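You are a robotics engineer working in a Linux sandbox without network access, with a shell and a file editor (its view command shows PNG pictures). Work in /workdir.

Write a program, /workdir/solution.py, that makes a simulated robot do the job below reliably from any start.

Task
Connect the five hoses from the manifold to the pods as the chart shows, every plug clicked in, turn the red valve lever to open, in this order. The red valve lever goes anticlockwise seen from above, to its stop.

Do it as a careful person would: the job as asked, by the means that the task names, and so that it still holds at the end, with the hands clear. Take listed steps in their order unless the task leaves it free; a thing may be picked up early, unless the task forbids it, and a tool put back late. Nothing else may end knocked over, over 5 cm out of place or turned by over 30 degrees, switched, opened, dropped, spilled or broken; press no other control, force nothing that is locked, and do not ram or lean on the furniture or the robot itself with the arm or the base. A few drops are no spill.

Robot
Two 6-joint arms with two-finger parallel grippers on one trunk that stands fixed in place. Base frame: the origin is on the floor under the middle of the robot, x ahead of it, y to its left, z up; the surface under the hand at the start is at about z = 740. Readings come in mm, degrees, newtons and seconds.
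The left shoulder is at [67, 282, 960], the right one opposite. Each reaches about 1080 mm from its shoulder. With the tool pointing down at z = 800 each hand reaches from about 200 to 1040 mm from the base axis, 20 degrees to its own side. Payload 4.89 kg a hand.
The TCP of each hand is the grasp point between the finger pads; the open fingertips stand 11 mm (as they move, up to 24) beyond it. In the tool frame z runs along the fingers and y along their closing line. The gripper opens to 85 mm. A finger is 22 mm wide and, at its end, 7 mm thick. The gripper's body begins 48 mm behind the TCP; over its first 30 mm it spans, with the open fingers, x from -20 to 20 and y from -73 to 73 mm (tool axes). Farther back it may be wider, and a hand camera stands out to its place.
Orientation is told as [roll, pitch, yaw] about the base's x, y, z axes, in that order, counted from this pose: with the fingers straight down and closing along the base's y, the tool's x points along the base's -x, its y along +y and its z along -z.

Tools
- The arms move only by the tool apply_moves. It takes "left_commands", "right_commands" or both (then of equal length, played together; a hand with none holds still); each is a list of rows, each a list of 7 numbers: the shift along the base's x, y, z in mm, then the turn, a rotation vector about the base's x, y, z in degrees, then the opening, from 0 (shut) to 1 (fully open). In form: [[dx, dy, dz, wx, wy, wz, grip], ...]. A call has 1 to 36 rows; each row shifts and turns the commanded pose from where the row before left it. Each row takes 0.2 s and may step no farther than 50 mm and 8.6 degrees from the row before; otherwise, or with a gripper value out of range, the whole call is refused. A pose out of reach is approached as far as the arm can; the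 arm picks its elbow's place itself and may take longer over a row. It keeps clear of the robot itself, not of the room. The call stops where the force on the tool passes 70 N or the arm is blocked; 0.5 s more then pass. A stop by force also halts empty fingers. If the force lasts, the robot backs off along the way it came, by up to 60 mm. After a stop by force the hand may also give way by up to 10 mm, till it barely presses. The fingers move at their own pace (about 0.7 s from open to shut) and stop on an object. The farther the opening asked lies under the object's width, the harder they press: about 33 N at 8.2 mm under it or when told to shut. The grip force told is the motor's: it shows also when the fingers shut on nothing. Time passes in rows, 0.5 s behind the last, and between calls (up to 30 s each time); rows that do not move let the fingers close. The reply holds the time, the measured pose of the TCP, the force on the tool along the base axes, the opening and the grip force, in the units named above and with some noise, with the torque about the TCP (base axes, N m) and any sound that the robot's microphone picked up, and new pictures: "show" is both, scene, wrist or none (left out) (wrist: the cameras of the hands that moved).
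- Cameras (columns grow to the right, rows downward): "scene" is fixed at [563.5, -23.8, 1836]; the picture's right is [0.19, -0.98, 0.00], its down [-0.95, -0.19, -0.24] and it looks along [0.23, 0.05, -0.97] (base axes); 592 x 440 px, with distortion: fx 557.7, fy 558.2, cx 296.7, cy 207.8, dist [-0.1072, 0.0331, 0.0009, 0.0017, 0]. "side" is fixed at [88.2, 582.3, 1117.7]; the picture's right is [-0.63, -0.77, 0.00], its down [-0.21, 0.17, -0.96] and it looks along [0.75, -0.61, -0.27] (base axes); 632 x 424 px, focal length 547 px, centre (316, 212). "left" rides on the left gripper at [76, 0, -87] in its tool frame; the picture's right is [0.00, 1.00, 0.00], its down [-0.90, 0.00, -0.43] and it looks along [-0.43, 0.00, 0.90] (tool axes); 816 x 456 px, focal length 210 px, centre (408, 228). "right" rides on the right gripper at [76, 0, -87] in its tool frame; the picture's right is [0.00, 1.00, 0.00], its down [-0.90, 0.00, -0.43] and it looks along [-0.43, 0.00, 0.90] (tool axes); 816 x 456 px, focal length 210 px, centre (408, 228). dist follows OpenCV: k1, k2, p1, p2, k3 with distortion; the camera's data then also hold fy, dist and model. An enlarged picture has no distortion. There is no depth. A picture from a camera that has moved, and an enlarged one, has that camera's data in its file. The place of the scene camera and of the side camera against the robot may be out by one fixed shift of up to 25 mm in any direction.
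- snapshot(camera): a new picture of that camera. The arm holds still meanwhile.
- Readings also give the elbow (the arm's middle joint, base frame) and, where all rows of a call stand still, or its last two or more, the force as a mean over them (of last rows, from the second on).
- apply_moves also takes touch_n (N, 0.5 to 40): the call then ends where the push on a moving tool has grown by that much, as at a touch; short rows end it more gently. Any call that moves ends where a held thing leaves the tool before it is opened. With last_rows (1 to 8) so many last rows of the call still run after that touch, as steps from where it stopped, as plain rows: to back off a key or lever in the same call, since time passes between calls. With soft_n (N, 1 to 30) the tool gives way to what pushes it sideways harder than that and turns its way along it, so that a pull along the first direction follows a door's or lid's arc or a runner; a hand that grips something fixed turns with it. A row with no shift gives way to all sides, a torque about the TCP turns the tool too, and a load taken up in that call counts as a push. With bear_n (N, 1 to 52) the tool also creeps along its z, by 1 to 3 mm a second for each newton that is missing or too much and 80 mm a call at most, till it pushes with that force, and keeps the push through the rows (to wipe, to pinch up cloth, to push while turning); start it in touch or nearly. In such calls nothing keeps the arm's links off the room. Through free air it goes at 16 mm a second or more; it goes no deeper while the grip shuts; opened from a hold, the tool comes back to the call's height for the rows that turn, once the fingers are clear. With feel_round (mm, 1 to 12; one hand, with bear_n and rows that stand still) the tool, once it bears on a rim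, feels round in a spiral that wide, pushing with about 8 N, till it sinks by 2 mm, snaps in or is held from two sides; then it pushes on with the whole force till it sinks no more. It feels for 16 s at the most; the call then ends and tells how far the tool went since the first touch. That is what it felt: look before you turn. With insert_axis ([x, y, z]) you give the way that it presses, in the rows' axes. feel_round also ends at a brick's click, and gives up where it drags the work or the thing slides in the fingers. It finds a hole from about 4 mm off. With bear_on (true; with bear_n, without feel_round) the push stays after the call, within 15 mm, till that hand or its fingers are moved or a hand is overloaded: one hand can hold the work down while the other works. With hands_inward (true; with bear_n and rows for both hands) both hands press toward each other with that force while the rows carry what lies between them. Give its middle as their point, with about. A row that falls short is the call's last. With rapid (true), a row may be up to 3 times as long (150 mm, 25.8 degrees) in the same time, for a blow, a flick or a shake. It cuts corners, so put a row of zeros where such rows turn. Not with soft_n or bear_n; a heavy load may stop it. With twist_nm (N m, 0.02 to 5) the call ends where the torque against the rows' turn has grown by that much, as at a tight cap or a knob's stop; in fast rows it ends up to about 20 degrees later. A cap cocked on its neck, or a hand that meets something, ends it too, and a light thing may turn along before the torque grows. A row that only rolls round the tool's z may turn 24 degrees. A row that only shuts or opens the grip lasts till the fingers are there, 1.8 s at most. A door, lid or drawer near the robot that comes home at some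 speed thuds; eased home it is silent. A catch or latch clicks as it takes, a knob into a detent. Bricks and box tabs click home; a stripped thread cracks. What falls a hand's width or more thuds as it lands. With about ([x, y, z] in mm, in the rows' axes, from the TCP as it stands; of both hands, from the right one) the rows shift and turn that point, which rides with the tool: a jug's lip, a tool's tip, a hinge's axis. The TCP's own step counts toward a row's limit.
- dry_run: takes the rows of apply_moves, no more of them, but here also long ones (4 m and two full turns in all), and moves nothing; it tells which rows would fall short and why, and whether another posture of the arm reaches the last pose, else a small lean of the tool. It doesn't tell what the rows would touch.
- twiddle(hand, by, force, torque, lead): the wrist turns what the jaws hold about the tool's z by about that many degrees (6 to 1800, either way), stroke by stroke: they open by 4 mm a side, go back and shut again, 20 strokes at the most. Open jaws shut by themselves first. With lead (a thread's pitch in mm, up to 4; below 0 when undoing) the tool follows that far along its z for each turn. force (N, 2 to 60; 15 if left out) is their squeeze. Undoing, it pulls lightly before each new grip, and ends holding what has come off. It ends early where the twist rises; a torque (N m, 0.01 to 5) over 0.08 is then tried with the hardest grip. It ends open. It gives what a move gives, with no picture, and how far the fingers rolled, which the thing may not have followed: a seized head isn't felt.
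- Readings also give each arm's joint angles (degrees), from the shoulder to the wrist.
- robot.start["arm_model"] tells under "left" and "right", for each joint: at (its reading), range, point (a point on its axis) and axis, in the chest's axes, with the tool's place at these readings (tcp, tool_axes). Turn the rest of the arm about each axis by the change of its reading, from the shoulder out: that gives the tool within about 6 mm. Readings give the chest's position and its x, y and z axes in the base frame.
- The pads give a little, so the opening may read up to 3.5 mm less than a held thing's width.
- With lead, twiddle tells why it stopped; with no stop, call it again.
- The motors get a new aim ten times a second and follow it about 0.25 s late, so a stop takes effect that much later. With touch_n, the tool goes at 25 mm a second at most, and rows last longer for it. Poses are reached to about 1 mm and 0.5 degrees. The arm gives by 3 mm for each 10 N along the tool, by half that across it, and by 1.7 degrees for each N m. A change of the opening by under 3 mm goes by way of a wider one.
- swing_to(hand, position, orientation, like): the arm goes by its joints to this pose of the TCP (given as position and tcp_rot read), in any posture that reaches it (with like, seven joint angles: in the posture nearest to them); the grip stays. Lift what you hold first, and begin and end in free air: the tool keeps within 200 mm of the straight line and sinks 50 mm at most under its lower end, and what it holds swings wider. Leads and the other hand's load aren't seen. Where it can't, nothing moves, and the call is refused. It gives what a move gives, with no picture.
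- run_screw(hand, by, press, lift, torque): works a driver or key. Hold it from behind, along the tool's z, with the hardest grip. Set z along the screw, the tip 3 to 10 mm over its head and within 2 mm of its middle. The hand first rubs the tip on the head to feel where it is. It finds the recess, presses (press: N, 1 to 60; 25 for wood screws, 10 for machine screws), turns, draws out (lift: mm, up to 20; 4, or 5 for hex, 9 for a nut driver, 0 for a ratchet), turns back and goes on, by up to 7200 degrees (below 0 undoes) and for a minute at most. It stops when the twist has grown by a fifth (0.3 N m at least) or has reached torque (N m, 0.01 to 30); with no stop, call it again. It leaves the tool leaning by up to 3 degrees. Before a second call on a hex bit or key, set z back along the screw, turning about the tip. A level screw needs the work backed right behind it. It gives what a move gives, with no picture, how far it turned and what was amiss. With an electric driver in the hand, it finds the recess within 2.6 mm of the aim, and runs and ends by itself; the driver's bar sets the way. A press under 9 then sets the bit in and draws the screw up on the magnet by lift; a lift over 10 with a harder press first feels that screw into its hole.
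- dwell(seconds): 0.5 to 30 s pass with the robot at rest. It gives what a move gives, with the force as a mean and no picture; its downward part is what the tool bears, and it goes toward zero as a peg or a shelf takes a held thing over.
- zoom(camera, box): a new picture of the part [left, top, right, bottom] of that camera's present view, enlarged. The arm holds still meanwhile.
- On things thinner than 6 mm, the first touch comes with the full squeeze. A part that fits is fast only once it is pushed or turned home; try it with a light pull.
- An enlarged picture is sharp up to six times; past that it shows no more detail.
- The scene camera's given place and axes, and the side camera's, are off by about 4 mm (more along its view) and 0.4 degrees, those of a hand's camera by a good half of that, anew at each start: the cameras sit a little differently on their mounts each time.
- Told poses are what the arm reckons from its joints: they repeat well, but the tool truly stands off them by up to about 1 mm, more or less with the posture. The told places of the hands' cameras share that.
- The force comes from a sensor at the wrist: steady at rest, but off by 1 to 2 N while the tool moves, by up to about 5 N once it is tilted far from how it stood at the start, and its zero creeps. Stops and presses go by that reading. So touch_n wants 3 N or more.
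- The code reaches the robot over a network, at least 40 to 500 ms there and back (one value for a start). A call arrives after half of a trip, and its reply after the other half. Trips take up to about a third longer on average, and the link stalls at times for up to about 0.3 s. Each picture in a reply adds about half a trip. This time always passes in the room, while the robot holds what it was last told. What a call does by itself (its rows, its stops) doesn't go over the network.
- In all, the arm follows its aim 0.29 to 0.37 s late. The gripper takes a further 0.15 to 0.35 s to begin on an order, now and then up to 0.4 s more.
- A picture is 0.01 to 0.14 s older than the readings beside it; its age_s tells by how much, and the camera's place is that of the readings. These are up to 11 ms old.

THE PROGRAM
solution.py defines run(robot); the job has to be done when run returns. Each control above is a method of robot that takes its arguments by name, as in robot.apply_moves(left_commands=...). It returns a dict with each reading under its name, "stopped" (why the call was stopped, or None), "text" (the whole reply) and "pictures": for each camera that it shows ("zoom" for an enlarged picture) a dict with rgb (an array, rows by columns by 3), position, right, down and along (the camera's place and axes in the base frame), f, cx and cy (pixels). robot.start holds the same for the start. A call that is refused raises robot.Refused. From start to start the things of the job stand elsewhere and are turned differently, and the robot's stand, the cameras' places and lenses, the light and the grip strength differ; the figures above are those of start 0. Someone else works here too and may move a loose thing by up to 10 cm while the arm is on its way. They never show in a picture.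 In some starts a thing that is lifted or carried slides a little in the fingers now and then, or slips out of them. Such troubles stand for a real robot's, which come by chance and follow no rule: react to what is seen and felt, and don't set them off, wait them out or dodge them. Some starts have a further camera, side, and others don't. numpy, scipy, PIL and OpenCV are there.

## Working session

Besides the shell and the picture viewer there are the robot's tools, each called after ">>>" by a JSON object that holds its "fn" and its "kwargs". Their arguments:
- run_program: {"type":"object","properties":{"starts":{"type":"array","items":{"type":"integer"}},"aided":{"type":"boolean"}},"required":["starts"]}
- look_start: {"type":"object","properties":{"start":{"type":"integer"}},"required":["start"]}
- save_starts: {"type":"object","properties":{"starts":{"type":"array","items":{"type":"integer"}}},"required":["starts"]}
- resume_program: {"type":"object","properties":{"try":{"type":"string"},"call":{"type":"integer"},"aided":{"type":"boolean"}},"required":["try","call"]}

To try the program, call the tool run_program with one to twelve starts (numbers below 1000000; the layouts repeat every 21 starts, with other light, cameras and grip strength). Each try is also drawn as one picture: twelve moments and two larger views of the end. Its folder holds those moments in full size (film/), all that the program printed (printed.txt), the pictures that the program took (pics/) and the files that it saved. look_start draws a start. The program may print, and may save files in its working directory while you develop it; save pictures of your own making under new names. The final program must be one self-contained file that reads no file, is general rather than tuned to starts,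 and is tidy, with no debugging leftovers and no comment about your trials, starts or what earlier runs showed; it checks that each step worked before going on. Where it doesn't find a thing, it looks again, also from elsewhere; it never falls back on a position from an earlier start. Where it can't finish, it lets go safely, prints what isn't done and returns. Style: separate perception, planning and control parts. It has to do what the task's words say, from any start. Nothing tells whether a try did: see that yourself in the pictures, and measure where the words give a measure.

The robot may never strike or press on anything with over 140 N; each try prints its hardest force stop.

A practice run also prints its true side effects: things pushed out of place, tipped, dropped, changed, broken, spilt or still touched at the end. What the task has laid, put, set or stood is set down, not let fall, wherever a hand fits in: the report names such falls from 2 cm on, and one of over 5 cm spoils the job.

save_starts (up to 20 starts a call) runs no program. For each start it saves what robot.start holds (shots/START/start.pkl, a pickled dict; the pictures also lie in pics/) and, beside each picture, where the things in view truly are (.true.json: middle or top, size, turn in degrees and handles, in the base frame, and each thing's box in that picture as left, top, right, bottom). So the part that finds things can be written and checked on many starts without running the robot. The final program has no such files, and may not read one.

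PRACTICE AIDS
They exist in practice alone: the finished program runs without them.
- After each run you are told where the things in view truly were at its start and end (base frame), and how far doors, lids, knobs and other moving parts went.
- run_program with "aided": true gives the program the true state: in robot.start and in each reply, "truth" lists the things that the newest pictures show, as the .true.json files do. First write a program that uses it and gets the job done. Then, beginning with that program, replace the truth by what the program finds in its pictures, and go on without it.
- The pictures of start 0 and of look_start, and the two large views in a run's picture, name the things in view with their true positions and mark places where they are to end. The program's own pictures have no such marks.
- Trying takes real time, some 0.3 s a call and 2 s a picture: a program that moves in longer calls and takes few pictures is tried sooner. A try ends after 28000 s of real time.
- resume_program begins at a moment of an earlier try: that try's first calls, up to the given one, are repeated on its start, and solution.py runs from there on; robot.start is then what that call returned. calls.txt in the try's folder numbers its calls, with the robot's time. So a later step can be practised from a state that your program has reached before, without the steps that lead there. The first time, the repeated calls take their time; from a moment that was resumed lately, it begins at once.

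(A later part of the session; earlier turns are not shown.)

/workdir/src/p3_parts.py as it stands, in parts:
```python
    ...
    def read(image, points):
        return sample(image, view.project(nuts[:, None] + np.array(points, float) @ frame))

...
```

```bash
cd /workdir && cat src/p3_parts.py src/p7_control.py
```

```text
# ======================================================================================
# Perception: plugs and sockets
# ======================================================================================
# A plug's frame has its origin at the tip of the pin and z towards the hose. A socket's place is
# the middle of the top of its black collar.

PIN_LENGTH, NUT_TOP, SLEEVE_TOP = 14.5, 22.0, 43.3
SLEEVE_MIDDLE = 32.0
SLEEVE_RADIUS, HOSE_RADIUS = 7.03, 3.0
COLLAR_RADIUS, MOUTH_RADIUS, COLLAR_HEIGHT = 8.75, 5.7, 46.0
LEAST_FIT, SURE_FIT = 0.4, 0.5     # shares of an outline that find an edge


def held_plug_outline(eye):
    """The edges of a plug that finger pads on its sleeve leave in plain view."""
    front = azimuth_of(eye) + np.linspace(-65, 65, 9)
    boot = (4.92, 44.3), (3.37, 49.4)
    parts = flanks(eye, (3.92, 3), (3.92, 9), 5) + flanks(eye, *boot, 4)
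    parts += [rim(2.7, -0.2, front[2:-2]), rim(SLEEVE_RADIUS, NUT_TOP, front),
              rim(SLEEVE_RADIUS, SLEEVE_TOP, front), rim(*boot[0], front), rim(*boot[1], front)]
    corners = 8.45 * heading(np.arange(7) * 60.0)
    facing = [(eye - corners[i]) @ (corners[i] + corners[i + 1]) > 0 for i in range(6)]
    for i in range(6):
        if facing[i]:
            parts += [segment(corners[i] + z * Z, corners[i + 1] + z * Z, 5) for z in (PIN_LENGTH, NUT_TOP)]
        if facing[i] or facing[i - 1]:
            parts.append(segment(corners[i] + (PIN_LENGTH + 0.5) * Z, corners[i] + (NUT_TOP - 1.5) * Z, 5))
    return parts


def plug_outline(eye):
    return held_plug_outline(eye) + flanks(eye, (SLEEVE_RADIUS, NUT_TOP + 2), (SLEEVE_RADIUS, SLEEVE_TOP - 1), 8)


def collar_outline(eye):
    near = azimuth_of(eye)
    return [rim(COLLAR_RADIUS, 0, near + np.arange(0, 360, 10.0)),
            rim(MOUTH_RADIUS, 0.15, near + np.arange(0, 360, 15.0)),
            rim(4.4, -1.35, near + np.arange(90, 271, 15.0))]


def plug_likeness(view, colour, nuts, axes):
    """For many guesses (middle of the nut, axis): how much the picture looks like such a plug."""
    side = unit(np.cross(axes, view.pose.p - nuts))
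    frame = np.stack([np.cross(side, axes), side, axes], 1)

    def read(image, points):
        return sample(image, view.project(nuts[:, None] + np.array(points, float) @ frame))

    on_sleeve = [(f, s, z) for z in (7, 14, 22) for f, s in ((4.5, -5.3), (7, 0), (4.5, 5.3))]
    pairs = [((0, 6.2 * s, z), (0, 8 * s, z)) for z in (8, 15, 22) for s in (-1, 1)]
    pairs += [((0, 2 * s, 38), (0, 4.5 * s, 38)) for s in (-1, 1)]
    inside, outside = (read(view.smooth, points) for points in zip(*pairs))
    nut = read(view.colour("brass"), [(5.5, -5.5, 0), (8, 0, -2.3), (8, 0, 2.3), (5.5, 5.5, 0)]).mean(1)
    pin = 1 - read(view.colour("brass"), [(4, 0, -14), (8, 0, -6)]).mean(1)
    sleeve = read(view.colour(colour), on_sleeve).mean(1)
    hose = read(view.colour(colour), [(0, 0, 33), (0, 0, 41)]).mean(1)
    contrast = np.sqrt(ramp(length(inside - outside), 6, 70)).mean(1)
    return nut * sleeve * (0.3 + 0.7 * pin) * (0.5 + 0.5 * hose) * (0.1 + 0.9 * contrast)


def search_plugs(view, colour, guess, reach, ranges=(1.0,), leans=(-12, -6, 0, 6, 12), most=1):
    """Rough poses of the plugs that a view shows near the guess, the likeliest first.

    ranges are shares of the guess's distance from the camera, and leans turn it in the picture.
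    """
    eye, nut_height, upright = view.pose.p, (PIN_LENGTH + NUT_TOP) / 2, guess.R[:, 2]
    frame = aligning(Z, unit(guess(nut_height * Z) - eye))
    places = Plan(Pose(guess(nut_height * Z), frame), reach, reach, 1.5).points.reshape(-1, 3)
    size = max(1, int(4 * view.scale(guess.p)))
    places = places[sample(cv2.blur(view.colour("brass"), (size, size)), view.project(places)) > 0.55]
    if not len(places):
        return []
    rng = np.random.default_rng(0)
    places = np.vstack([eye + (rng.permutation(places)[:3000] - eye) * share for share in ranges])
    axes = np.tile([turn(frame[:, 2], lean) @ upright for lean in leans], (len(places), 1))
    nuts = np.repeat(places, len(leans), 0) + 2 * axes

    def score(nuts, axes):
        return plug_likeness(view, colour, nuts, axes) * (0.5 + 0.5 * (axes @ upright) ** 2)

    scores, found = score(nuts, axes), []
    wander = (frame * [1, 1, 4 * (len(ranges) > 1)]).T
    while scores.max() > 0.08 and len(found) < most + 2:
        nut, axis = nuts[scores.argmax()], axes[scores.argmax()]
        for point in (nut, nut + 15 * axis):
            scores[length(view.project(nuts) - view.project(point)) < 11 * view.scale(nut)] = 0
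        for spread in (2.0, 1.5, 1.0, 0.7):
            tried = nut + rng.normal(0, spread, (300, 3)) @ wander, unit(axis + rng.normal(0, spread / 20, (300, 3)))
            likeness = score(*tried)
            top = np.argsort(-likeness)[:20]
            nut, axis = tried[0][top].mean(0), unit(tried[1][top].mean(0))
        found.append((likeness[top].mean(), Pose(nut - axis * nut_height, aligning(Z, axis))))
    found.sort(key=lambda item: -item[0])
    debug("search_plugs", found=found[:most])
    return [pose for likeness, pose in found[:most] if likeness > 0.2]


def find_plugs(view, colour, near):
    """Rough poses of what may be plugs that hang near a place."""
    plugs = search_plugs(view, colour, Pose(near), 160, np.geomspace(0.6, 1.45, 6), range(-36, 37, 12), 4)
    return [Pose(plug(25 * Z) - 25 * Z, aligning(Z, plug.R[:, 2] + Z)) for plug in plugs]


def fit_plug(view, starts, outline):
    """The best fit of a plug's outline from any of the starts, whichever way its nut is turned."""
    doubt = (length(starts[0].p - view.pose.p) / 40,) * 3 + (10, 10, 15)
    fits = [fit_outline([view], start @ Pose(R=turn(Z, roll)), outline, doubt, (1.2, 0.7, 0.35))
            for start in starts for roll in range(0, 60, 15)]
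    fits = [fit_outline([view], pose, outline, doubt, (0.25, 0.15, 0.12))
            for pose, _ in sorted(fits, key=lambda fit: -fit[1])[:3]]
    return max(fits, key=lambda fit: fit[1])


def swung(plug, axis, angle, height):
    """The plug turned about a point of its own axis."""
    R = turn(axis, angle) @ plug.R
    return Pose(plug(height * Z) - height * R[:, 2], R)


def measure_plug(view, colour, guess):
    """A free plug's exact pose from an enlarged view, or None."""
    eye, fits = view.pose.p, []
    for share in (1, 0.92, 1.08, 0.85, 0.78, 1.17, 0.72, 0.66):
        trial = guess.shifted((share - 1) * (guess(18 * Z) - eye))
        rough, = search_plugs(view, colour, trial, 24) or [trial]
        sideways = unit(np.cross(rough.p - eye, rough.R[:, 2]))
        axis = unit(guess.R[:, 2] - sideways * (guess.R[:, 2] @ sideways))
        start = Pose(rough(25 * Z) - 25 * axis, aligning(Z, axis))
        fits.append(fit_plug(view, [swung(start, sideways, lean, 25) for lean in (0, -12, 12, -24, 24)], plug_outline))
        debug("measure_plug", support=fits[-1][1], pose=fits[-1][0], guess=trial)
        if fits[-1][1] > SURE_FIT:
            break
    plug, support = max(fits, key=lambda fit: fit[1])
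    return plug if support > LEAST_FIT else None


def middle_of_swing(plugs):
    tip, top = np.mean([plug([0 * Z, Z]) for plug in plugs], 0)
    return Pose(tip, aligning(Z, top - tip))


def measure_held_plug(view, tool, hold):
    """A held plug's exact pose in the tool frame, from a guess at it; or None."""
    for shifts in ([(0, 0, 0)], itertools.product((-8, -4, 0, 4, 8), (-7, -3.5, 0, 3.5), (-12, 0, 12))):
        starts = [tool @ swung(hold, Y, lean, SLEEVE_MIDDLE).shifted(x * X + s * hold.R[:, 2]) for x, s, lean in shifts]
        plug, support = fit_plug(view, starts, held_plug_outline)
        debug("measure_held", support=support, hold=tool.inverse() @ plug)
        if support > SURE_FIT:
            break
    return tool.inverse() @ plug if support > LEAST_FIT else None


def plug_stands(view, colour, socket):
    """Whether the view shows a plug of that colour standing in the socket."""
    nuts = socket + (NUT_TOP - PIN_LENGTH) / 2 * Z + np.array(list(itertools.product((-1.5, 0, 1.5), repeat=3)))
    return plug_likeness(view, colour, nuts, np.tile(Z, (len(nuts), 1))).max() > 0.12


def collar_likeness(view, plan):
    """For each cell of the plan: how much a dark ring of the collar's size seems to lie round it."""
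    image = cv2.GaussianBlur(plan.draw(view, view.rgb), (0, 0), 0.25 / plan.step)
    slopes = [s / plan.step for s in np.gradient(image, axis=(0, 1))]
    brightest, seen = image.max(-1), view.shows(plan.points)
    dark = (ramp(brightest, 190, 100) * ramp(brightest - image.min(-1), 45, 20) * seen).astype(np.float32)
    ring, outer, inner = np.zeros((3, *dark.shape))
    ways = heading(np.arange(0, 360, 15.0))[:, :2]
    for way in ways:
        def at(field_, radius):
            return ndimage.shift(field_, np.round(-way * radius / plan.step), order=0)

        edge = length(slopes[0] * way[0] + slopes[1] * way[1])
        skew = length(slopes[0] * way[1] - slopes[1] * way[0])
        edge = edge ** 2 / (edge ** 2 + 6 * skew ** 2 + 100)
        ring += at(dark, (COLLAR_RADIUS + MOUTH_RADIUS) / 2) / len(ways)
        outer += at(edge, COLLAR_RADIUS) / len(ways)
        inner += at(edge, MOUTH_RADIUS - 0.5) / len(ways)
    return ring ** 3 * (0.7 * outer + 0.3 * inner)


def sight_collar(view, guess, reach, depth_doubt=0.01):
    """Where one view shows the collar that should be near the guess, or None."""
    if not view.shows(guess, 10 * view.scale(guess)):
        return None
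    plan = Plan(Pose(guess), reach + 10, reach + 10, 0.4)
    likeness = collar_likeness(view, plan) * (length(plan.points - guess) <= reach)
    if likeness.max() < 0.25:
        return None
    start = Pose(plan.points[np.unravel_index(likeness.argmax(), likeness.shape)])
    pose, support = fit_outline([view], start, collar_outline, (2, 2, depth_doubt, 0.01, 0.01, 0.01), (0.4, 0.25, 0.15))
    return pose.p if support > 0.25 else None


def adjust_bundle(sightings, sockets, firmness):
    """Fits a hand camera's mounting error and the sockets' places to sightings (view, index, pixel)."""
    def misses(x):
        correction, places = Pose().nudged(x[:6]), sockets + x[6:].reshape(-1, 3)
        out = []
        for view, index, pixel in sightings:
            local = (view.told @ correction).inverse()(places[index])
            out.append((local[:2] - (pixel - view.centre) / view.f * local[2]) / 0.3)
        return np.concatenate([*out, x[:3] / 3.0, x[3:6] / 0.3, x[6:] * firmness])

    fit = least_squares(misses, np.zeros(6 + sockets.size), loss="soft_l1")
    spread = 0.3 * float(np.median(np.abs(fit.fun[:2 * len(sightings)])))
    return Pose().nudged(fit.x[:6]), sockets + fit.x[6:].reshape(-1, 3), spread


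# ======================================================================================
# Control: moves, grips and pictures
# ======================================================================================


class Rig:
    """The robot's controls, with its latest readings."""

    def __init__(self, robot):
        start = robot.start
        self.robot, self.reading = robot, start
        self.room = Room({h: Arm(h, start["arm_model"][h], np.array(start["chest position"])) for h in HANDS})
        self.grip = dict.fromkeys(HANDS, FULL_OPENING)
        self.lens = {hand: View(start["pictures"][hand]) for hand in HANDS}
        self.mount = {hand: self.pose(hand).inverse() @ self.lens[hand].told for hand in HANDS}
        self.correction = {hand: Pose() for hand in HANDS}

    def pose(self, hand):
        R = Rotation.from_euler("xyz", self.reading[hand + "_tcp_rot"], degrees=True).as_matrix()
        return Pose(self.reading[hand + "_position"], R @ TOOL_DOWN)

    def poses(self):
        return {hand: self.pose(hand) for hand in HANDS}

    def width(self, hand):
        return float(self.reading[hand + "_width"])

    def openings(self):
        return {hand: max(self.width(hand), self.grip[hand]) for hand in HANDS}

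    def camera(self, hand):
        """The camera's pose in the tool frame."""
        return self.mount[hand] @ self.correction[hand]

    def command(self, control, **arguments):
        """Calls a control that moves the robot; returns why the call was stopped, or None."""
        try:
            self.reading = control(**arguments)
        except self.robot.Refused as refusal:
            raise NoWay(f"a move was refused ({refusal})") from None
        return self.reading["stopped"]

    def play(self, steps, **options):
        """Plays rows of six figures for each hand."""
        rows = {hand + "_commands": [[*map(float, step), self.grip[hand] / FULL_OPENING] for step in own]
                for hand, own in steps.items()}
        return self.command(self.robot.apply_moves, **rows, **options)

    def open_to(self, hand, opening):
        self.grip[hand] = opening
        self.play({hand: np.zeros((2, 6))})

    def shift(self, hand, shift, rows, **options):
        """A straight move at an even pace."""
        return self.play({hand: [np.append(shift / rows, np.zeros(3))] * rows}, **options)

    def glide(self, goals, pace=1.0):
        """A straight move that starts and ends gently, so that what hangs does not swing."""
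        starts, arms = self.poses(), self.room.arms
        far, turned = np.max([arms[hand].extent(starts[hand], goal) for hand, goal in goals.items()], 0)
        needed = int(max(far / 45, turned / 8) * np.pi / 2) + 1
        if needed > 35:
            halfway = {hand: arms[hand].between(starts[hand], goal, [0.5])[0] for hand, goal in goals.items()}
            return self.glide(halfway, pace) or self.glide(goals, pace)
        count = min(35, int(max(needed, np.sqrt(max(far, 3 * turned)) / 2) / pace) + 1)
        shares = (1 - np.cos(np.linspace(0, np.pi, count + 1))) / 2
        steps = {}
        for hand, goal in goals.items():
            way = arms[hand].between(starts[hand], goal, [*shares, 1])
            steps[hand] = [np.append(b.p - a.p, turn_vector(b.R @ a.R.T)) for a, b in zip(way, way[1:])]
        return self.play(steps)

    def move(self, goals):
        """A glide that has to arrive."""
        stopped = self.glide(goals)
        if stopped or any(length(self.pose(hand).p - pose.p) > 8 for hand, pose in goals.items()):
            raise Trouble(f"a move fell short ({stopped or 'out of reach'})")

    def travel(self, goals):
        """Goes to the goals by a free route."""
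        if any(max(self.room.arms[hand].extent(self.pose(hand), goal)) > 1 for hand, goal in goals.items()):
            for stop in plan_route(self.room, self.poses(), goals, self.openings()):
                self.move(stop)

    def travel_to_any(self, choices):
        """Goes to the first of the goals that can be reached, and tells which it was."""
        for index, goals in enumerate(itertools.islice(choices, 24)):
            try:
                self.travel(goals)
                return index
            except NoWay:
                continue
        raise NoWay("none of the poses can be reached")

    def swing_free(self, hand, place):
        """Where no route is found: rises over the work and lets the arm find its own way, fingers down."""
        pose = self.pose(hand)
        self.glide({hand: pose.shifted(max(place[2] - pose.p[2], 0) * Z)})
        self.command(self.robot.swing_to, hand=hand, position=list(map(float, place)), orientation=[0, 0, 0],
                     like=list(map(float, self.robot.start[hand + "_joint angles"])))

    def look(self, hand, point, zoom):
        """An enlarged picture from the hand's camera, as nearly centred on the point as it can be."""
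        lens = self.lens[hand]
        local = (self.pose(hand) @ self.camera(hand)).inverse()(point)
        size = np.round(lens.size / zoom)
        corner = np.round(np.clip(lens.centre + lens.f * local[:2] / max(local[2], 1) - size / 2, 0, lens.size - size))
        reply = self.robot.zoom(camera=hand, box=[int(v) for v in (*corner, *(corner + size))])
        return View(reply["pictures"]["zoom"], self.correction[hand])
```

```bash
cd /workdir && cat src/p6_plan.py
```

```text
# ======================================================================================
# Planning: viewpoints, grips, hand-overs and the ways to the sockets and round the valve
# ======================================================================================

GRIP_LEAN = 36.0                            # between the fingers and a plug, to let its hose pass
GRIP_POINT = np.array([1.0, 0.0, 19.0])     # the middle of a held sleeve, in the tool frame
PLUG_OPENING, STANDOFF = 36.0, 48.0
HOSE_LENGTH, HOVER = 320.0, 10.0
LAYING_HEIGHT = 60.0
LEVER_REACH, VALVE_TRAVEL = 60.0, 90.0


@dataclass
class Link:
    """One line of the chart: a hose and its two sockets."""
    colour: str
    port: int
    inlet: int


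@dataclass
class Site:
    """Where the fixed things stand. Each arm has its own reckoning of the sockets (ports first)."""
    manifold: Pose
    sockets: dict
    pods: np.ndarray
    lever: Pose             # on the pivot, with x along the grip as it was found

    def shift(self, by):
        self.manifold, self.lever, self.pods = self.manifold.shifted(by), self.lever.shifted(by), self.pods + by

    def beside(self, hand, x, out, z=TABLE_Z):
        """A place beside the pods, on that hand's side."""
        return np.array([x, self.manifold.p[1] + SIDE[hand] * out, z])

    def nearer_hand(self, place):
        return "left" if place[1] > self.manifold.p[1] else "right"

    def is_aloft(self, plug):
        """Whether a plug neither lies on the table nor stands in a socket."""
        return plug.p[2] > TABLE_Z + 30 and length(self.sockets["left"] - plug(PIN_LENGTH * Z)).min() > 12

    def valve_boxes(self):
        pivot = self.manifold.inverse()(self.lever.p)[1]
        return [Box(self.manifold, (-15, pivot - 66, 0), (15, pivot + 66, LEVER_HEIGHT + 3), ("yellow", "white")),
                Box(self.lever, (0, -10, -8), (76, 10, 2), ("red",))]

    def boxes(self):
        pods, inlets = (self.manifold.inverse()(places) for places in (self.pods, self.sockets["left"][5:]))
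        both = flat(np.vstack([pods, inlets]))
        spans = [(both.min(0) - (45, 45, 0), both.max(0) + (45, 45, 11)),
                 ((-19, -130, 0), (19, 130, COLLAR_HEIGHT), ("blue", "white")),
                 ((-12, -146, 0), (12, 146, 6), ("white",))]
        spans += [(flat(pod) - (24, 24, 0), pod + (24, 24, 0), ("white",)) for pod in pods]
        spans += [(flat(inlet) - (20, 12, 0), inlet + (13, 12, 0), ("white",)) for inlet in inlets]
        return [Box(self.manifold, *span) for span in spans] + self.valve_boxes()


def lay_out(ports, inlets, pods, grip):
    """The site from the places of the sockets and the pods, and the line of the lever's grip."""
    manifold = facing_robot([*ports.mean(0)[:2], TABLE_Z], ports[0] - ports[-1])
    middle, along = grip
    pivot = middle + along * ((manifold.p - middle) @ manifold.R[:, 0]) / (along @ manifold.R[:, 0])
    sockets = {hand: np.vstack([ports, inlets]) for hand in HANDS}
    return Site(manifold, sockets, pods, Pose(pivot, turn(Z, azimuth_of(middle - pivot))))


def chart_box(foot, width):
    sheet, half = foot @ Pose(R=turn(Y, CHART_LEAN)), width / 2 + 4
    return Box(sheet, (-4, -half, 0), (30, half, CHART_HEIGHT + 5), COLOURS)


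def tube(*points, radius=HOSE_RADIUS):
    """Spheres along straight pieces."""
    line = np.vstack([segment(a, b, int(length(b - a) / 8) + 1)[0] for a, b in zip(points, points[1:])])
    return np.c_[line, np.full(len(line), radius)]


def arch(a, b):
    """Spheres along a hose that is plugged into two sockets."""
    boot = (SLEEVE_TOP + 6 - PIN_LENGTH) * Z
    height = np.sqrt(max(2 * (HOSE_LENGTH / np.pi) ** 2 - length(b - a) ** 2 / 4, 0))
    angles = np.linspace(0, np.pi, 15)[:, None]
    return tube(a, *((a + b) / 2 + boot + (a - b) / 2 * np.cos(angles) + height * Z * np.sin(angles)), b)


def working_order(links):
    """From the middle port outwards, so that a hand at the manifold can always lean to a free side."""
    return sorted(links, key=lambda link: abs(link.port - 2))


def viewpoint(camera, target, azimuth, lean, distance):
    """The tool pose that shows the target clear of the fingers."""
    R = leaning(azimuth, lean)
    return Pose(target - R @ (camera.p + distance * Z), R)


def parking(hand):
    return Pose([520, SIDE[hand] * 430, TABLE_Z + 360], TOOL_DOWN)


def grasping(plug, azimuth):
    """The tool pose that has the plug's sleeve between its fingertips."""
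    R = aligning(Z, plug.R[:, 2]) @ leaning(azimuth, GRIP_LEAN)
    return Pose(plug(SLEEVE_MIDDLE * Z) - R @ GRIP_POINT, R)


def ideal_hold():
    """A well held plug in the tool frame."""
    return grasping(Pose(), 180).inverse()


def holding(hold, tip, azimuth):
    """The tool pose that stands a held plug upright with its tip at that place."""
    R = leaning(azimuth, GRIP_LEAN)
    R = aligning(R @ hold.R[:, 2], Z) @ R
    return Pose(tip - R @ hold.p, R)


def hold_is_sound(hold):
    """Whether a plug sits in the fingers so that it can be pushed home."""
    sleeve = hold(np.arange(NUT_TOP, SLEEVE_TOP)[:, None] * Z)
    on_pads = (np.abs(sleeve[:, 0]) < PAD_HALF_WIDTH) & (sleeve[:, 2] < FINGERTIP)
    return on_pads.sum() >= 10 and abs(angle_between(hold.R[:, 2], -Z) - GRIP_LEAN + 2) < 12


def marked(plug, outward):
    """The plug with its x axis towards the outside of the hose's curve."""
    y = unit(np.cross(plug.R[:, 2], outward))
    return Pose(plug.p, np.stack([np.cross(y, plug.R[:, 2]), y, plug.R[:, 2]], 1))


def backed_off(pose, distance):
    return pose @ Pose([0, 0, -distance])


@dataclass
class End:
    """One hand's share of a link."""
    socket: np.ndarray
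    azimuth: float          # where its wrist leans to
    outward: float          # the azimuth from the other socket to this one

    def approach(self, hold):
        """The tool's stops on the way down to the socket, from over the hoses that are in already."""
        lean = heading(self.azimuth)
        offsets = 190 * Z + 50 * lean - 60 * X, 70 * Z + 35 * lean, HOVER * Z
        return [holding(hold, self.socket + offset, self.azimuth) for offset in offsets]

    def twist(self, hold):
        """By how much the hose will be wrung when a plug that is held so stands in the socket."""
        return wrap(azimuth_of((holding(hold, self.socket, self.azimuth) @ hold).R[:, 0]) - self.outward)


def share_out(site, room, link, giver):
    """Which hand plugs in which end of a hose, and how it leans to do so."""
    choices = []
    for hand, aside, front in itertools.product(HANDS, (90, 105, 120, 135), (180, 165, 150)):
        other = OTHER[hand]
        port, inlet = site.sockets[hand][link.port], site.sockets[other][link.inlet]
        ends = {hand: End(port, SIDE[hand] * aside, azimuth_of(port - inlet)),
                other: End(inlet, SIDE[other] * front, azimuth_of(inlet - port))}
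        cost = (aside - 90) / 60 + (180 - front) / 20 + 0.6 * (hand == giver)
        for stop in zip(*(ends[h].approach(ideal_hold()) for h in HANDS)):
            poses = dict(zip(HANDS, stop))
            cost += sum(room.arms[h].strain(poses[h]) + ramp(room.hose_clearance(h, poses[h], 20), 5, -35) * 4
                        for h in HANDS)
            cost += 50 * ramp(room.clearance(poses, dict.fromkeys(HANDS, 20)), 10, -5)
        choices.append((cost, ends))
    cost, ends = min(choices, key=lambda choice: choice[0])
    debug("share_out", cost=cost, ends={h: (e.socket, e.azimuth) for h, e in ends.items()})
    if cost > 50:
        raise NoWay("the hands cannot reach both sockets")
    return ends


def tube_grips(hose, room, hand, shunned):
    """Yields ways to pick up a lying hose, those near its bend first: (pose, opening)."""
    arm, choices = room.arms[hand], []
    for (opening, spare), toll in zip(hose.spare.items(), (0, 0.8, 2.5)):
        cost = length(hose.points - hose.bend) / 20 + toll + 1.5 * ramp(spare, 5, 2) + 8 * ramp(spare, 2, 0.5)
        cost = cost + sum(4 * (length(flat(hose.points - place)) < 15) for place in shunned)
        choices += [(cost[i], i, opening) for i in range(len(cost))]
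    for leeway, (_, i, opening) in itertools.product((5, -20), sorted(choices)):
        ways = []
        for flip in (0, 180):
            pose = Pose(hose.points[i] + (FINGERTIP - HOSE_RADIUS) * Z, leaning(azimuth_of(hose.tangents[i]) + flip, 0))
            path = [pose.shifted(height * Z) for height in (4, 40, 90)]
            if all(room.clearance({hand: stop}, {hand: opening}) > 2.5
                   and room.hose_clearance(hand, stop, opening) > leeway for stop in path):
                ways.append((arm.strain(path[-1]) + abs(arm.attitude(pose)[3]) / 180, flip, pose))
        if ways:
            yield min(ways)[2], opening


def raising(site, room, now, hand, hose):
    """Stops that stand a pinched hose up on its plugs, so that what lies on it slides off, and then lift it."""
    pick, legs, openings = now[hand], hose.legs(), dict.fromkeys(HANDS, PLUG_OPENING)
    under_valve = any(box.distance(hose.points + 40 * Z).min() < 10 for box in site.valve_boxes())
    drag = 60 * legs * under_valve + 8 * Z
    start, tips = pick.shifted(drag), hose.ends + SLEEVE_MIDDLE * legs + drag
    for angle in (72, 54, 36, 0):
        tilts = [turn(np.cross(Z, legs), part * angle) for part in (1 / 3, 2 / 3, 1)]
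        stops = [start] * under_valve + [Pose(tips + R @ (start.p - tips), R @ start.R) for R in tilts if angle]
        last = (stops or [start])[-1]
        for back in (0, 60, 120):
            way = stops + [Pose([last.p[0] - back, last.p[1], max(tips[2] + 290, last.p[2] + 60)], last.R)]
            if way_is_free(room, [now] + [{**now, hand: stop} for stop in way], openings, [hand], (0, -10)):
                return way
    return [pick.shifted(90 * Z), pick.shifted(290 * Z - 60 * X)]


def plug_grasps(room, poses, hand, plugs, end, aside=0):
    """Ways for a hand to take a hanging plug, the easiest and least twisting first.

    Each is (cost, plug, azimuth of the wrist). With aside, the hand comes from that much farther round.
    Of two plugs, one that points outwards is the worse: held upright, its hose would fall over backwards.
    """
    choices, openings = [], {hand: PLUG_OPENING, OTHER[hand]: 2 * SLEEVE_RADIUS}
    for plug, azimuth in itertools.product(plugs, SIDE[hand] * np.arange(30, 231, 10.0)):
        grasp, twist = grasping(plug, azimuth), wrap(azimuth - azimuth_of(plug.R[:, 0]) - end.azimuth + end.outward)
        cost = ((abs(twist) - aside) / 45) ** 2 + 6 * ramp(angle_between(grasp.R[:, 2], -Z), 24, 8)
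        cost += 8 * ramp(plug.R[2, 0], 0.35, 0.6) * (len(plugs) > 1)
        hoses = room.arches + [tube(other.p, other(90 * Z), radius=SLEEVE_RADIUS) for other in plugs if other is not plug]
        for pose in (grasp, backed_off(grasp, STANDOFF)):
            clearance = room.clearance({**poses, hand: pose}, openings, [hand])
            if clearance < 3:
                break
            shape = room.arms[hand].spheres(pose, PLUG_OPENING)
            cost += room.arms[hand].strain(pose) + 2 * ramp(clearance, 25, 3)
            cost += sum(6 * ramp(gap(shape, hose), 10, -10) for hose in hoses)
        else:
            choices.append((cost, plug, azimuth))
    return sorted(choices, key=lambda choice: choice[0])


def swivels(room, pose, taker, plugs, end, aside):
    """Motions about the vertical, the best first, that turn a hanging hose so that a plug is easy to take."""
    holder, pivot, choices = OTHER[taker], np.mean([plug.p for plug in plugs], 0), []
    for yaw in (0, -30, 30, -60, 60, -90, 90):
        motion = Pose(pivot, turn(Z, yaw)) @ Pose(-pivot)
        poses = {holder: motion @ pose}
        if yaw and room.clearance(poses, {holder: PLUG_OPENING}) < 20:
            continue
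        for cost, *_ in plug_grasps(room, poses, taker, [motion @ plug for plug in plugs], end, aside)[:1]:
            choices.append((cost + (0.7 + abs(yaw) / 100 + room.arms[holder].strain(poses[holder])) * bool(yaw), motion))
    debug("swivels", costs={round(azimuth_of(m.R[:, 0])): c for c, m in choices})
    return [motion for _, motion in sorted(choices, key=lambda choice: choice[0])]


def offerings(site, room, giver, pick, hose, end):
    """Poses, the best first, in which to hold up a picked hose for the other hand."""
    legs, choices = unit(hose.ends - hose.bend), []
    across = np.cross(Z, legs)
    for x, out, azimuth in itertools.product((730, 670), (300, 230), (85, 145)):
        yaw = turn(Z, SIDE[giver] * azimuth - azimuth_of(legs))
        pose = Pose(site.beside(giver, x, out, TABLE_Z + 380), yaw @ turn(across, 78) @ pick.R)
        middle = pose(FINGERTIP * Z) + yaw @ turn(across, 90) @ flat(hose.ends - pick.p) - SLEEVE_MIDDLE * Z
        plugs = [marked(Pose(middle + 50 * way), way) for way in (yaw @ across, -yaw @ across)]
        grasps = plug_grasps(room, {giver: pose}, OTHER[giver], plugs, end)
        cost = room.arms[giver].strain(pose) + (730 - x) / 200 + (300 - out) / 200 + (grasps[0][0] if grasps else 99)
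        choices.append((cost, pose))
    debug("offerings", costs=[c[0] for c in choices])
    return [pose for _, pose in sorted(choices, key=lambda choice: choice[0])]


def dangling(held):
    """Where the free plug may be expected when the other is held upright."""
    outward = -unit(flat(held.R[:, 0]))
    return marked(Pose(held.p + 75 * outward - 105 * Z, aligning(Z, Z + 0.22 * outward)), outward)


def presentings(site, room, side, holder, hold, ends):
    """Poses, the best first, in which one hand holds its plug and the other waits to take the second."""
    taker, choices = OTHER[holder], []
    ahead = 35 * heading(ends[holder].outward)
    for out, x, height, yaw in itertools.product((300, 230, 160, 90), (760, 700), (250, 310), range(-90, 91, 30)):
        pose = holding(hold, site.beside(side, x, out, TABLE_Z + height) + ahead, ends[holder].azimuth + yaw)
        plug = dangling(pose @ hold)
        grasp = grasping(plug, azimuth_of(plug.R[:, 0]) + ends[taker].azimuth - ends[taker].outward)
        cost = (300 - out) / 100 + (760 - x) / 150 + height / 200 + abs(yaw) / 100
        for poses in ({holder: pose, taker: backed_off(grasp, distance)} for distance in (0, 130)):
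            cost += 10 * ramp(room.clearance(poses, dict.fromkeys(HANDS, PLUG_OPENING)), 25, -20)
            cost += sum(min(room.arms[h].strain(poses[h]), 20)
                        + 3 * ramp(room.hose_clearance(h, poses[h], PLUG_OPENING), 40, 0) for h in HANDS)
        choices += [(cost, poses), (cost + 3, {holder: pose, taker: parking(taker)})]
    return [poses for _, poses in sorted(choices, key=lambda choice: choice[0])]


def carrying_route(room, now, arrival, openings):
    """Stops for both hands: first up and apart, then together to the arrival."""
    away = flat(np.mean([now[hand].p - arrival[hand].p for hand in HANDS], 0))
    for margin, share, part, lift in itertools.product((12, -5), (1, 0.5, 0), (0.5, 0.25, 1), (0, 60)):
        first = {h: room.arms[h].between(now[h], arrival[h].shifted(share * away), [part])[0] for h in HANDS}
        first = {hand: pose.shifted((arrival[hand].p[2] + lift - pose.p[2]) * Z) for hand, pose in first.items()}
        margins = (min(margin, *(room.clearance(poses, openings) - 2 for poses in (now, arrival))),
                   min(30, *(room.hose_clearance(hand, now[hand], openings[hand]) - 3 for hand in HANDS)))
        if way_is_free(room, [now, first, arrival], openings, HANDS, margins):
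            return [first, arrival]
    raise NoWay("no free way to the sockets")


def layings(site, room, hand, pose, side):
    """Yields ways (lists of stops) to let a hanging hose down on the table, drawing it towards the robot."""
    for where, out, R in itertools.product((side, OTHER[side]), (330, 420, 270), (pose.R, leaning(180, GRIP_LEAN))):
        way = [Pose(site.beside(where, x, out, TABLE_Z + height), R)
               for x, height in ((860, 340), (840, 200), (740, FINGERTIP + LAYING_HEIGHT))]
        if all(room.clearance({hand: stop}, {hand: PLUG_OPENING}) > 5 for stop in way):
            yield way


def lever_pose(lever, angle, azimuth):
    """The tool pose with the shut fingertips level with the lever's grip, that far round from it."""
    R = leaning(azimuth, 12)
    return Pose(lever(LEVER_REACH * heading(angle) - 13 * Z) - R @ (FINGERTIP * Z), R)
```

```bash
cd /workdir && grep -h "# aim\|# enter\|# push\|# pull\|TROUBLE\|== " runs/030_start38/log.txt | cut -c1-150 | head -70
```

```text
  == known
  == picked_green
  == both_green
  # aim collar=[901.02  -0.55 786.5 ] socket=[899.68   0.15 787.5 ]
  # enter depth=5.35
  # aim collar=[729.38  -0.   782.74] socket=[729.94   0.46 784.07]
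  # enter depth=4.35
  # push clicked=True depth=15.18
  # pull depth=14.27
  # push clicked=True depth=16.75
  # pull depth=16.77
  == done_green
  == picked_yellow
  == both_yellow
  # aim collar=[900.69  51.41 786.7 ] socket=[899.75  51.79 787.68]
  # enter depth=5.64
  # aim collar=[728.77 127.91 783.46] socket=[730.2  126.1  785.23]
  # enter depth=3.82
  # push clicked=True depth=15.47
  # pull depth=15.12
  # push clicked=False depth=3.89
  # push clicked=False depth=3.94
  # push clicked=False depth=4.24
  # TROUBLE what=a plug does not click in
  == trouble_yellow
  == picked_blue
  == both_blue
  # aim collar=[ 729.11 -127.43  784.65] socket=[ 728.89 -126.59  784.78]
  # enter depth=4.39
  # aim collar=[900.65 -50.06 784.2 ] socket=[898.64 -50.62 785.25]
  # enter depth=6.06
  # push clicked=True depth=14.14
  # pull depth=13.96
  # push clicked=True depth=16.20
  # pull depth=16.01
  == done_blue
  == picked_red
  == both_red
  # aim collar=[900.79 103.67 786.8 ] socket=[899.95 103.42 787.84]
  # enter depth=5.14
  # aim collar=[791.83  63.94 782.38] socket=[791.1   62.83 783.03]
  # enter depth=3.42
  # push clicked=True depth=15.00
  # pull depth=14.42
  # push clicked=True depth=16.31
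  # pull depth=16.29
  == done_red
  == picked_white
  == both_white
  # aim collar=[791.04 -63.28 784.77] socket=[790.42 -62.94 785.04]
  # enter depth=4.96
  # aim collar=[ 900.52 -101.1   783.9 ] socket=[ 898.54 -101.53  784.73]
  # enter depth=3.39
  # push clicked=True depth=14.57
  # pull depth=14.42
  # push clicked=True depth=15.17
  # pull depth=15.24
  == done_white
  == valve
```

```bash
cd /workdir && cat src/dbg.py; grep -h "# calibrate" -A3 runs/030_start38/log.txt | cut -c1-250 | head -30
```

```text
# ---- development wrapper ----
import pickle as _pk, time as _tm, traceback as _tb
def fmt(v):
    if isinstance(v,Pose): return '%s^%s'%(np.round(v.p,1),np.round(v.R[:,2],2))
    if isinstance(v,(float,np.floating)): return '%.2f'%v
    if isinstance(v,np.ndarray): return str(np.round(v,2))
    if isinstance(v,(list,tuple)): return '['+', '.join(fmt(x) for x in v)+']'
    if isinstance(v,dict): return '{'+', '.join(f'{k}:{fmt(x)}' for k,x in v.items())+'}'
    return str(v)
np.set_printoptions(suppress=True,linewidth=200)
def _log(s):
    with open('log.txt','a') as f: f.write(s+'\n')
def debug(tag,**kw): _log('  # %s %s'%(tag,' '.join(f'{k}={fmt(v)}' for k,v in kw.items())))
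_N=[0]
def freeze(o):
    if type(o).__name__ in ('Pose','Box','Room','Arm','Site','Link','End','Rig','Job','View','HoseJob'): return ('@',type(o).__name__,{k:freeze(v) for k,v in vars(o).items() if k not in ('robot','rgb','smooth','_maps')})
    if isinstance(o,dict): return {k:freeze(v) for k,v in o.items() if k not in ('pictures','text','truth')}
    if isinstance(o,(list,tuple)): return [freeze(v) for v in o]
    return o
def thaw(o):
    if isinstance(o,tuple):
        x=object.__new__(globals()[o[1]]); vars(x).update(thaw(o[2])); return x
    if isinstance(o,dict): return {k:thaw(v) for k,v in o.items()}
    if isinstance(o,list): return [thaw(v) for v in o]
    return o
def stash(name,*obj): _pk.dump(freeze(obj),open('s%03d_%s.pkl'%(_N[0],name),'wb')); _log('  == '+name)
class _Proxy:
    def __init__(s,r): s._r=r; s.start=r.start; s.Refused=r.Refused
    def __getattr__(s,name):
        def call(**kw):
            rep=getattr(s._r,name)(**kw); _N[0]+=1
            if name in('zoom','snapshot'):
                p=dict(list(rep['pictures'].values())[0]); p['rgb']=cv2.imencode('.png',p['rgb'])[1]
                _pk.dump(dict(pic=p,cam=kw['camera'],truth=rep.get('truth')),open('v%03d.pkl'%_N[0],'wb'))
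                _log('%d %s %s'%(_N[0],name,kw))
            else:
                hs=[h for h in HANDS if h+'_commands' in kw] or HANDS
                extra=[l for l in rep['text'].splitlines() if not l.startswith(('left_','right_','chest','time','truth','left joints','right joints'))]
                _log('%d t%.1f %s %s %s %s'%(_N[0],rep['time'],name[:5],{k:(len(v) if 'comm' in k else v) for k,v in kw.items()},' | '.join('%s %s %s F%s w%s/%s'%(h[0].upper(),rep[h+'_position'],rep[h+'_tcp_rot'],rep[h+'_contact_force'],rep[h+'_width'],rep[h+'_grasp_force']) for h in hs),' ; '.join(extra)[:260]))
            return rep
        return call
_run=run
def run(robot):
    t=_tm.time()
    try: _run(_Proxy(robot))
    except Exception as e: _log(_tb.format_exc()); print('CRASH',[f.name for f in _tb.extract_tb(e.__traceback__)][2:],repr(e))
    finally: print('real %.0f s cpu %.0f s'%(_tm.time()-t,_tm.process_time()))
  # calibrate counts=[3 4 4 4 4 4 4 4 4 2] spread=0.08 fix=[ 1.5 -0.3  3.4]^[-0. -0.  1.] turn=[ 0.1  -0.21  0.09] sockets=[[ 899.95  899.75  899.68  899.48  899.13  729.55  790.98  729.03  790.42  728.89]
 [ 103.42   51.79    0.15  -51.3  -102.95  127.7    64.01    0.75  -62.94 -126.59]
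 [ 787.84  787.68  787.5   787.33  787.32  785.41  785.43  785.4   785.04  784.78]]
14 t39.1 apply {'left_commands': 23} L [520.2, 429.5, 1100.9] [0.0, -0.1, -0.4] F[0.3, 0.0, -0.9] w85.2/0.0 
--
  # calibrate counts=[4 4 3 4 3 3 4 4 4 4] spread=0.17 fix=[-1.2 -5.5  1.8]^[ 0. -0.  1.] turn=[0.1  0.18 0.15] sockets=[[ 898.3   898.76  898.77  898.64  898.54  730.2   791.1   729.94  790.84  730.06]
 [ 102.08   51.41    0.5   -50.62 -101.53  126.1    62.83    0.46  -62.21 -125.22]
 [ 786.02  786.08  785.17  785.25  784.73  785.23  783.03  784.07  783.4   783.96]]
  # match_labels diagonal=[0.96 0.94 0.96 0.95 0.88] rest=0.57
```

```bash
cd /workdir && python3 - <<'EOF'
import glob,re,numpy as np
for f in sorted(glob.glob('runs/02[4679]*/log.txt')+glob.glob('runs/030*/log.txt')):
    t=open(f).read()
    out=[]
    for m in re.finditer(r'# calibrate counts=\[(.*?)\] spread=(\S+) fix=\[(.*?)\]\^.*?turn=\[(.*?)\] sockets=\[\[(.*?)\]\n \[(.*?)\]\n \[(.*?)\]\]',t):
        y=np.array(m.group(6).split(),float); z=np.array(m.group(7).split(),float); x=np.array(m.group(5).split(),float)
        out.append('sp%s fix[%s] w%.1f/%.1f dx%.1f z%.1f/%.1f'%(m.group(2),' '.join(m.group(3).split()),y[0]-y[4],y[5]-y[9],x[2]-x[7],z[:5].mean(),z[5:].mean()))
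    print(f[5:16],' | '.join(out))
EOF
```

```text
024_start10 sp0.13 fix[-3.1 0.8 7.8] w205.9/253.6 dx170.1 z786.0/783.8 | sp0.16 fix[1.2 0.9 5.2] w207.9/256.2 dx171.7 z788.9/786.4
024_start18 sp0.12 fix[1.7 -0.4 1.5] w206.7/254.5 dx170.8 z787.2/785.0 | sp0.16 fix[-3.2 0.6 0.2] w205.6/253.6 dx169.8 z788.8/786.7
024_start7/ sp0.16 fix[1.1 1.1 1.3] w206.4/254.4 dx170.5 z787.2/785.2 | sp0.06 fix[0. 2.1 2.6] w205.8/253.8 dx170.0 z788.0/785.9
026_start19 sp0.12 fix[2.4 0.2 -3.5] w207.3/255.4 dx171.4 z784.5/782.7 | sp0.12 fix[-0.7 1.1 2.5] w205.1/253.3 dx169.4 z788.6/786.7
026_start4/ sp0.08 fix[1.4 -1.4 0.8] w207.8/255.5 dx171.7 z786.8/784.5 | sp0.16 fix[-1.8 -0.3 3.9] w205.7/253.5 dx169.8 z787.8/785.7
026_start6/ sp0.13 fix[-0.9 1.5 1.1] w205.7/253.6 dx170.0 z787.7/785.7 | sp0.10 fix[1.8 -0.7 -3.6] w206.0/253.7 dx170.2 z788.3/786.5
026_start9/ sp0.16 fix[1.1 -0.2 2.8] w205.5/254.1 dx170.2 z788.4/786.0 | sp0.15 fix[-1.7 2.4 -0.6] w205.6/254.1 dx170.1 z788.2/786.2
027_start0/ sp0.11 fix[-0.1 -2.1 5.3] w206.2/253.7 dx169.9 z786.9/785.7 | sp0.13 fix[0.5 2.3 0.6] w205.9/254.1 dx170.4 z788.6/786.9
027_start1/ sp0.13 fix[2.4 1.3 1.3] w206.5/254.3 dx170.7 z786.7/784.9 | sp0.17 fix[-1.2 -3. 4.] w204.8/251.8 dx169.3 z784.3/782.9
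027_start14 sp0.09 fix[0.3 -0.3 -0.3] w206.6/254.7 dx170.8 z787.2/785.2 | sp0.10 fix[-0.6 -0.2 -0.3] w207.6/255.6 dx171.5 z787.8/785.6
027_start8/ sp0.12 fix[1.9 2.5 5.1] w206.1/253.8 dx170.7 z785.3/784.4 | sp0.09 fix[-0.9 -0.8 1.8] w206.0/254.0 dx170.3 z788.1/786.1
029_start23 sp0.16 fix[-0.9 -1.9 2.7] w207.1/254.8 dx171.1 z785.3/783.8 | sp0.13 fix[-2. 1.7 3.8] w204.8/253.8 dx169.6 z789.6/787.7
029_start24 sp0.16 fix[-4. -0.7 2.1] w205.7/254.1 dx170.2 z787.2/785.0 | sp0.11 fix[1.1 0.9 5.5] w206.7/254.8 dx170.6 z789.4/787.2
029_start26 sp0.19 fix[3.1 1.2 3.1] w207.8/256.5 dx171.6 z787.8/785.1 | sp0.11 fix[0.9 2.4 -1.1] w205.3/253.2 dx170.1 z788.3/786.5
029_start32 sp0.11 fix[-1.7 -2.7 5.2] w207.7/256.2 dx171.9 z787.0/784.6 | sp0.14 fix[-1.3 -2.6 4.3] w203.6/251.2 dx168.4 z785.8/784.5
029_start35 sp0.11 fix[2.6 -0.4 3.9] w206.0/254.3 dx170.3 z787.8/785.5 | sp0.08 fix[0.4 -1.6 2.9] w206.7/254.9 dx171.1 z788.0/785.6
029_start36 sp0.08 fix[2.3 0.4 0.3] w206.1/253.6 dx170.4 z785.3/783.4 | sp0.12 fix[-1. 0. 4.] w204.8/253.0 dx169.4 z788.9/786.5
030_start33 sp0.10 fix[-1.8 -1.4 2.2] w205.3/253.6 dx169.7 z787.6/785.6 | sp0.12 fix[-0.4 1.4 3.3] w205.9/254.3 dx170.0 z788.5/786.5
030_start34 sp0.16 fix[2. -1.5 -1.9] w205.5/253.5 dx169.9 z787.9/785.7 | sp0.12 fix[-2.9 1.5 2.4] w206.2/254.6 dx170.5 z788.7/786.4
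030_start37 sp0.07 fix[1.1 -0. 1.3] w207.9/255.8 dx172.0 z786.6/784.9 | sp0.13 fix[-0.7 2.2 -0.2] w205.1/253.2 dx169.4 z787.9/785.8
030_start38 sp0.08 fix[1.5 -0.3 3.4] w206.4/254.3 dx170.6 z787.5/785.2 | sp0.17 fix[-1.2 -5.5 1.8] w203.6/251.3 dx168.8 z785.5/783.9
030_start41 sp0.11 fix[0.8 2.6 2.2] w205.9/254.4 dx170.4 z787.2/785.3 | sp0.10 fix[1.6 2.1 1.5] w206.4/254.5 dx170.9 z788.0/786.2
030_start56 sp0.15 fix[3.9 -2.2 4.3] w203.1/250.4 dx168.4 z783.7/782.3 | sp0.15 fix[-3.4 -4.8 -0.5] w206.4/253.0 dx170.1 z785.9/784.4
030_start77 sp0.14 fix[0.9 -4.1 3.2] w202.8/250.2 dx168.6 z783.4/782.6 | sp0.15 fix[-0.4 -5.2 0.7] w207.1/254.1 dx171.2 z784.7/783.8
```

```bash
cd /workdir && cat src/p2_vision.py | head -130
```

```text
# ======================================================================================
# Perception: pictures, colours and outline fitting
# ======================================================================================

COLOURS = ("red", "yellow", "green", "blue", "white")
# name: middle hue, half width of the hue, least saturation
HUES = {"red": (1, 14, 0.45), "yellow": (44, 14, 0.55), "green": (130, 35, 0.33),
        "blue": (218, 24, 0.42), "brass": (40, 17, 0.52)}


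def ramp(value, low, high):
    return np.clip((value - low) / (high - low), 0, 1)


def colour_map(rgb, name):
    """How well each pixel fits the named colour, from 0 to 1."""
    hue, sat, val = cv2.split(cv2.cvtColor(np.asarray(rgb, np.float32), cv2.COLOR_RGB2HSV))
    if name == "white":
        return ramp(sat, 0.32, 0.22) * ramp(val, 55, 85)
    middle, half, least = HUES[name]
    return (ramp(np.abs(wrap(hue - middle)), half + 4, half - 2)
            * ramp(sat, least - 0.06, least + 0.06) * ramp(val, 16, 32))


class View:
    """An undistorted picture and the pose of its camera (right, down, along)."""

    def __init__(self, picture, correction=None):
        self.rgb = np.asarray(picture["rgb"], np.float32)
        u, _, vt = np.linalg.svd(np.stack([picture[k] for k in ("right", "down", "along")], 1))
        self.told = Pose(picture["position"], u @ vt)
        self.pose = self.told @ (correction or Pose())
        self.f = float(picture["f"])
        self.centre = np.array([picture["cx"], picture["cy"]], float) - 0.5
        self.size = np.array(self.rgb.shape[1::-1])
        self.smooth = cv2.GaussianBlur(self.rgb, (0, 0), 0.8)
        self._maps = {}

    def project(self, points):
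        local = (np.asarray(points, float) - self.pose.p) @ self.pose.R
        return self.centre + self.f * local[..., :2] / np.maximum(local[..., 2:], 1.0)

    def ray(self, pixel):
        return unit(self.pose.R @ np.append((np.asarray(pixel) - self.centre) / self.f, 1.0))

    def scale(self, point):
        """Pixels to the millimetre at that point."""
        return self.f / max((point - self.pose.p) @ self.pose.R[:, 2], 1.0)

    def shows(self, points, margin=0):
        pixels = self.project(points)
        return np.all((pixels >= margin) & (pixels <= self.size - 1 - margin), -1)

    def shows_past_fingers(self, points):
        return self.shows(points) & (self.project(points)[..., 1] < self.centre[1] + 0.1 * self.f)

    def colour(self, name):
        if name not in self._maps:
            self._maps[name] = colour_map(self.smooth, name)
        return self._maps[name]


def sample(image, pixels, border=cv2.BORDER_CONSTANT):
    """The image's values at any array of pixel places."""
    places = np.asarray(pixels, np.float32).reshape(-1, 2)
    count, width = len(places), 256
    places = np.pad(places, ((0, -count % width), (0, 0))).reshape(-1, width, 2)
    values = cv2.remap(image, places, None, cv2.INTER_LINEAR, borderMode=border)
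    return values.reshape(-1, *image.shape[2:])[:count].reshape(np.shape(pixels)[:-1] + image.shape[2:])


class Plan:
    """A flat grid (rows along its x, columns along its y) onto which views are redrawn square-on."""

    def __init__(self, pose, half_x, half_y, step):
        self.step, self.pose = step, pose @ Pose([-half_x, -half_y, 0])
        self.shape = int(2 * half_x / step) + 1, int(2 * half_y / step) + 1
        self.points = self.place(np.moveaxis(np.indices(self.shape), 0, -1))

    def place(self, cells):
        return self.pose(np.asarray(cells, float) @ np.eye(3)[:2] * self.step)

    def cell(self, points):
        return self.pose.inverse()(points)[..., :2] / self.step

    def draw(self, view, image):
        return sample(image, view.project(self.points))

    def mask(self, view, colour):
        return self.draw(view, view.colour(colour)) > 0.5

    def read(self, image, points):
        return sample(image.astype(np.float32), self.cell(points)[..., ::-1], cv2.BORDER_REPLICATE)

    def best(self, scores):
        return self.points[np.unravel_index(scores.argmax(), scores.shape)]

    def depth(self, mask):
        """How far each cell lies inside the mask, in mm."""
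        return cv2.distanceTransform(mask.astype(np.uint8), cv2.DIST_L2, cv2.DIST_MASK_PRECISE) * self.step

    def grown(self, mask, by):
        return self.depth(~mask) <= by

    def opened(self, mask, radius):
        return self.grown(self.depth(mask) > radius, radius)

    def closed(self, mask, radius):
        return self.depth(self.grown(mask, radius)) > radius

    def oblong(self, mask):
        """Middle, long direction, length and width of the least rectangle round a mask."""
        corners = self.place(cv2.boxPoints(cv2.minAreaRect(np.argwhere(mask).astype(np.float32))))
        short, long = sorted(np.diff(corners[:3], axis=0), key=length)
        return corners.mean(0), unit(long), length(long), length(short)


def blobs(mask, least=1):
    """The connected parts of a mask, the largest first."""
    labels, _ = ndimage.label(mask, np.ones((3, 3)))
    sizes = np.bincount(labels.ravel())[1:]
    return [labels == i + 1 for i in np.argsort(-sizes)[:40] if sizes[i] >= least]


def rim(radius, height, azimuths):
    """Points and tangents on a circle round the z axis."""
    return radius * heading(azimuths) + height * Z, heading(azimuths + 90)
```

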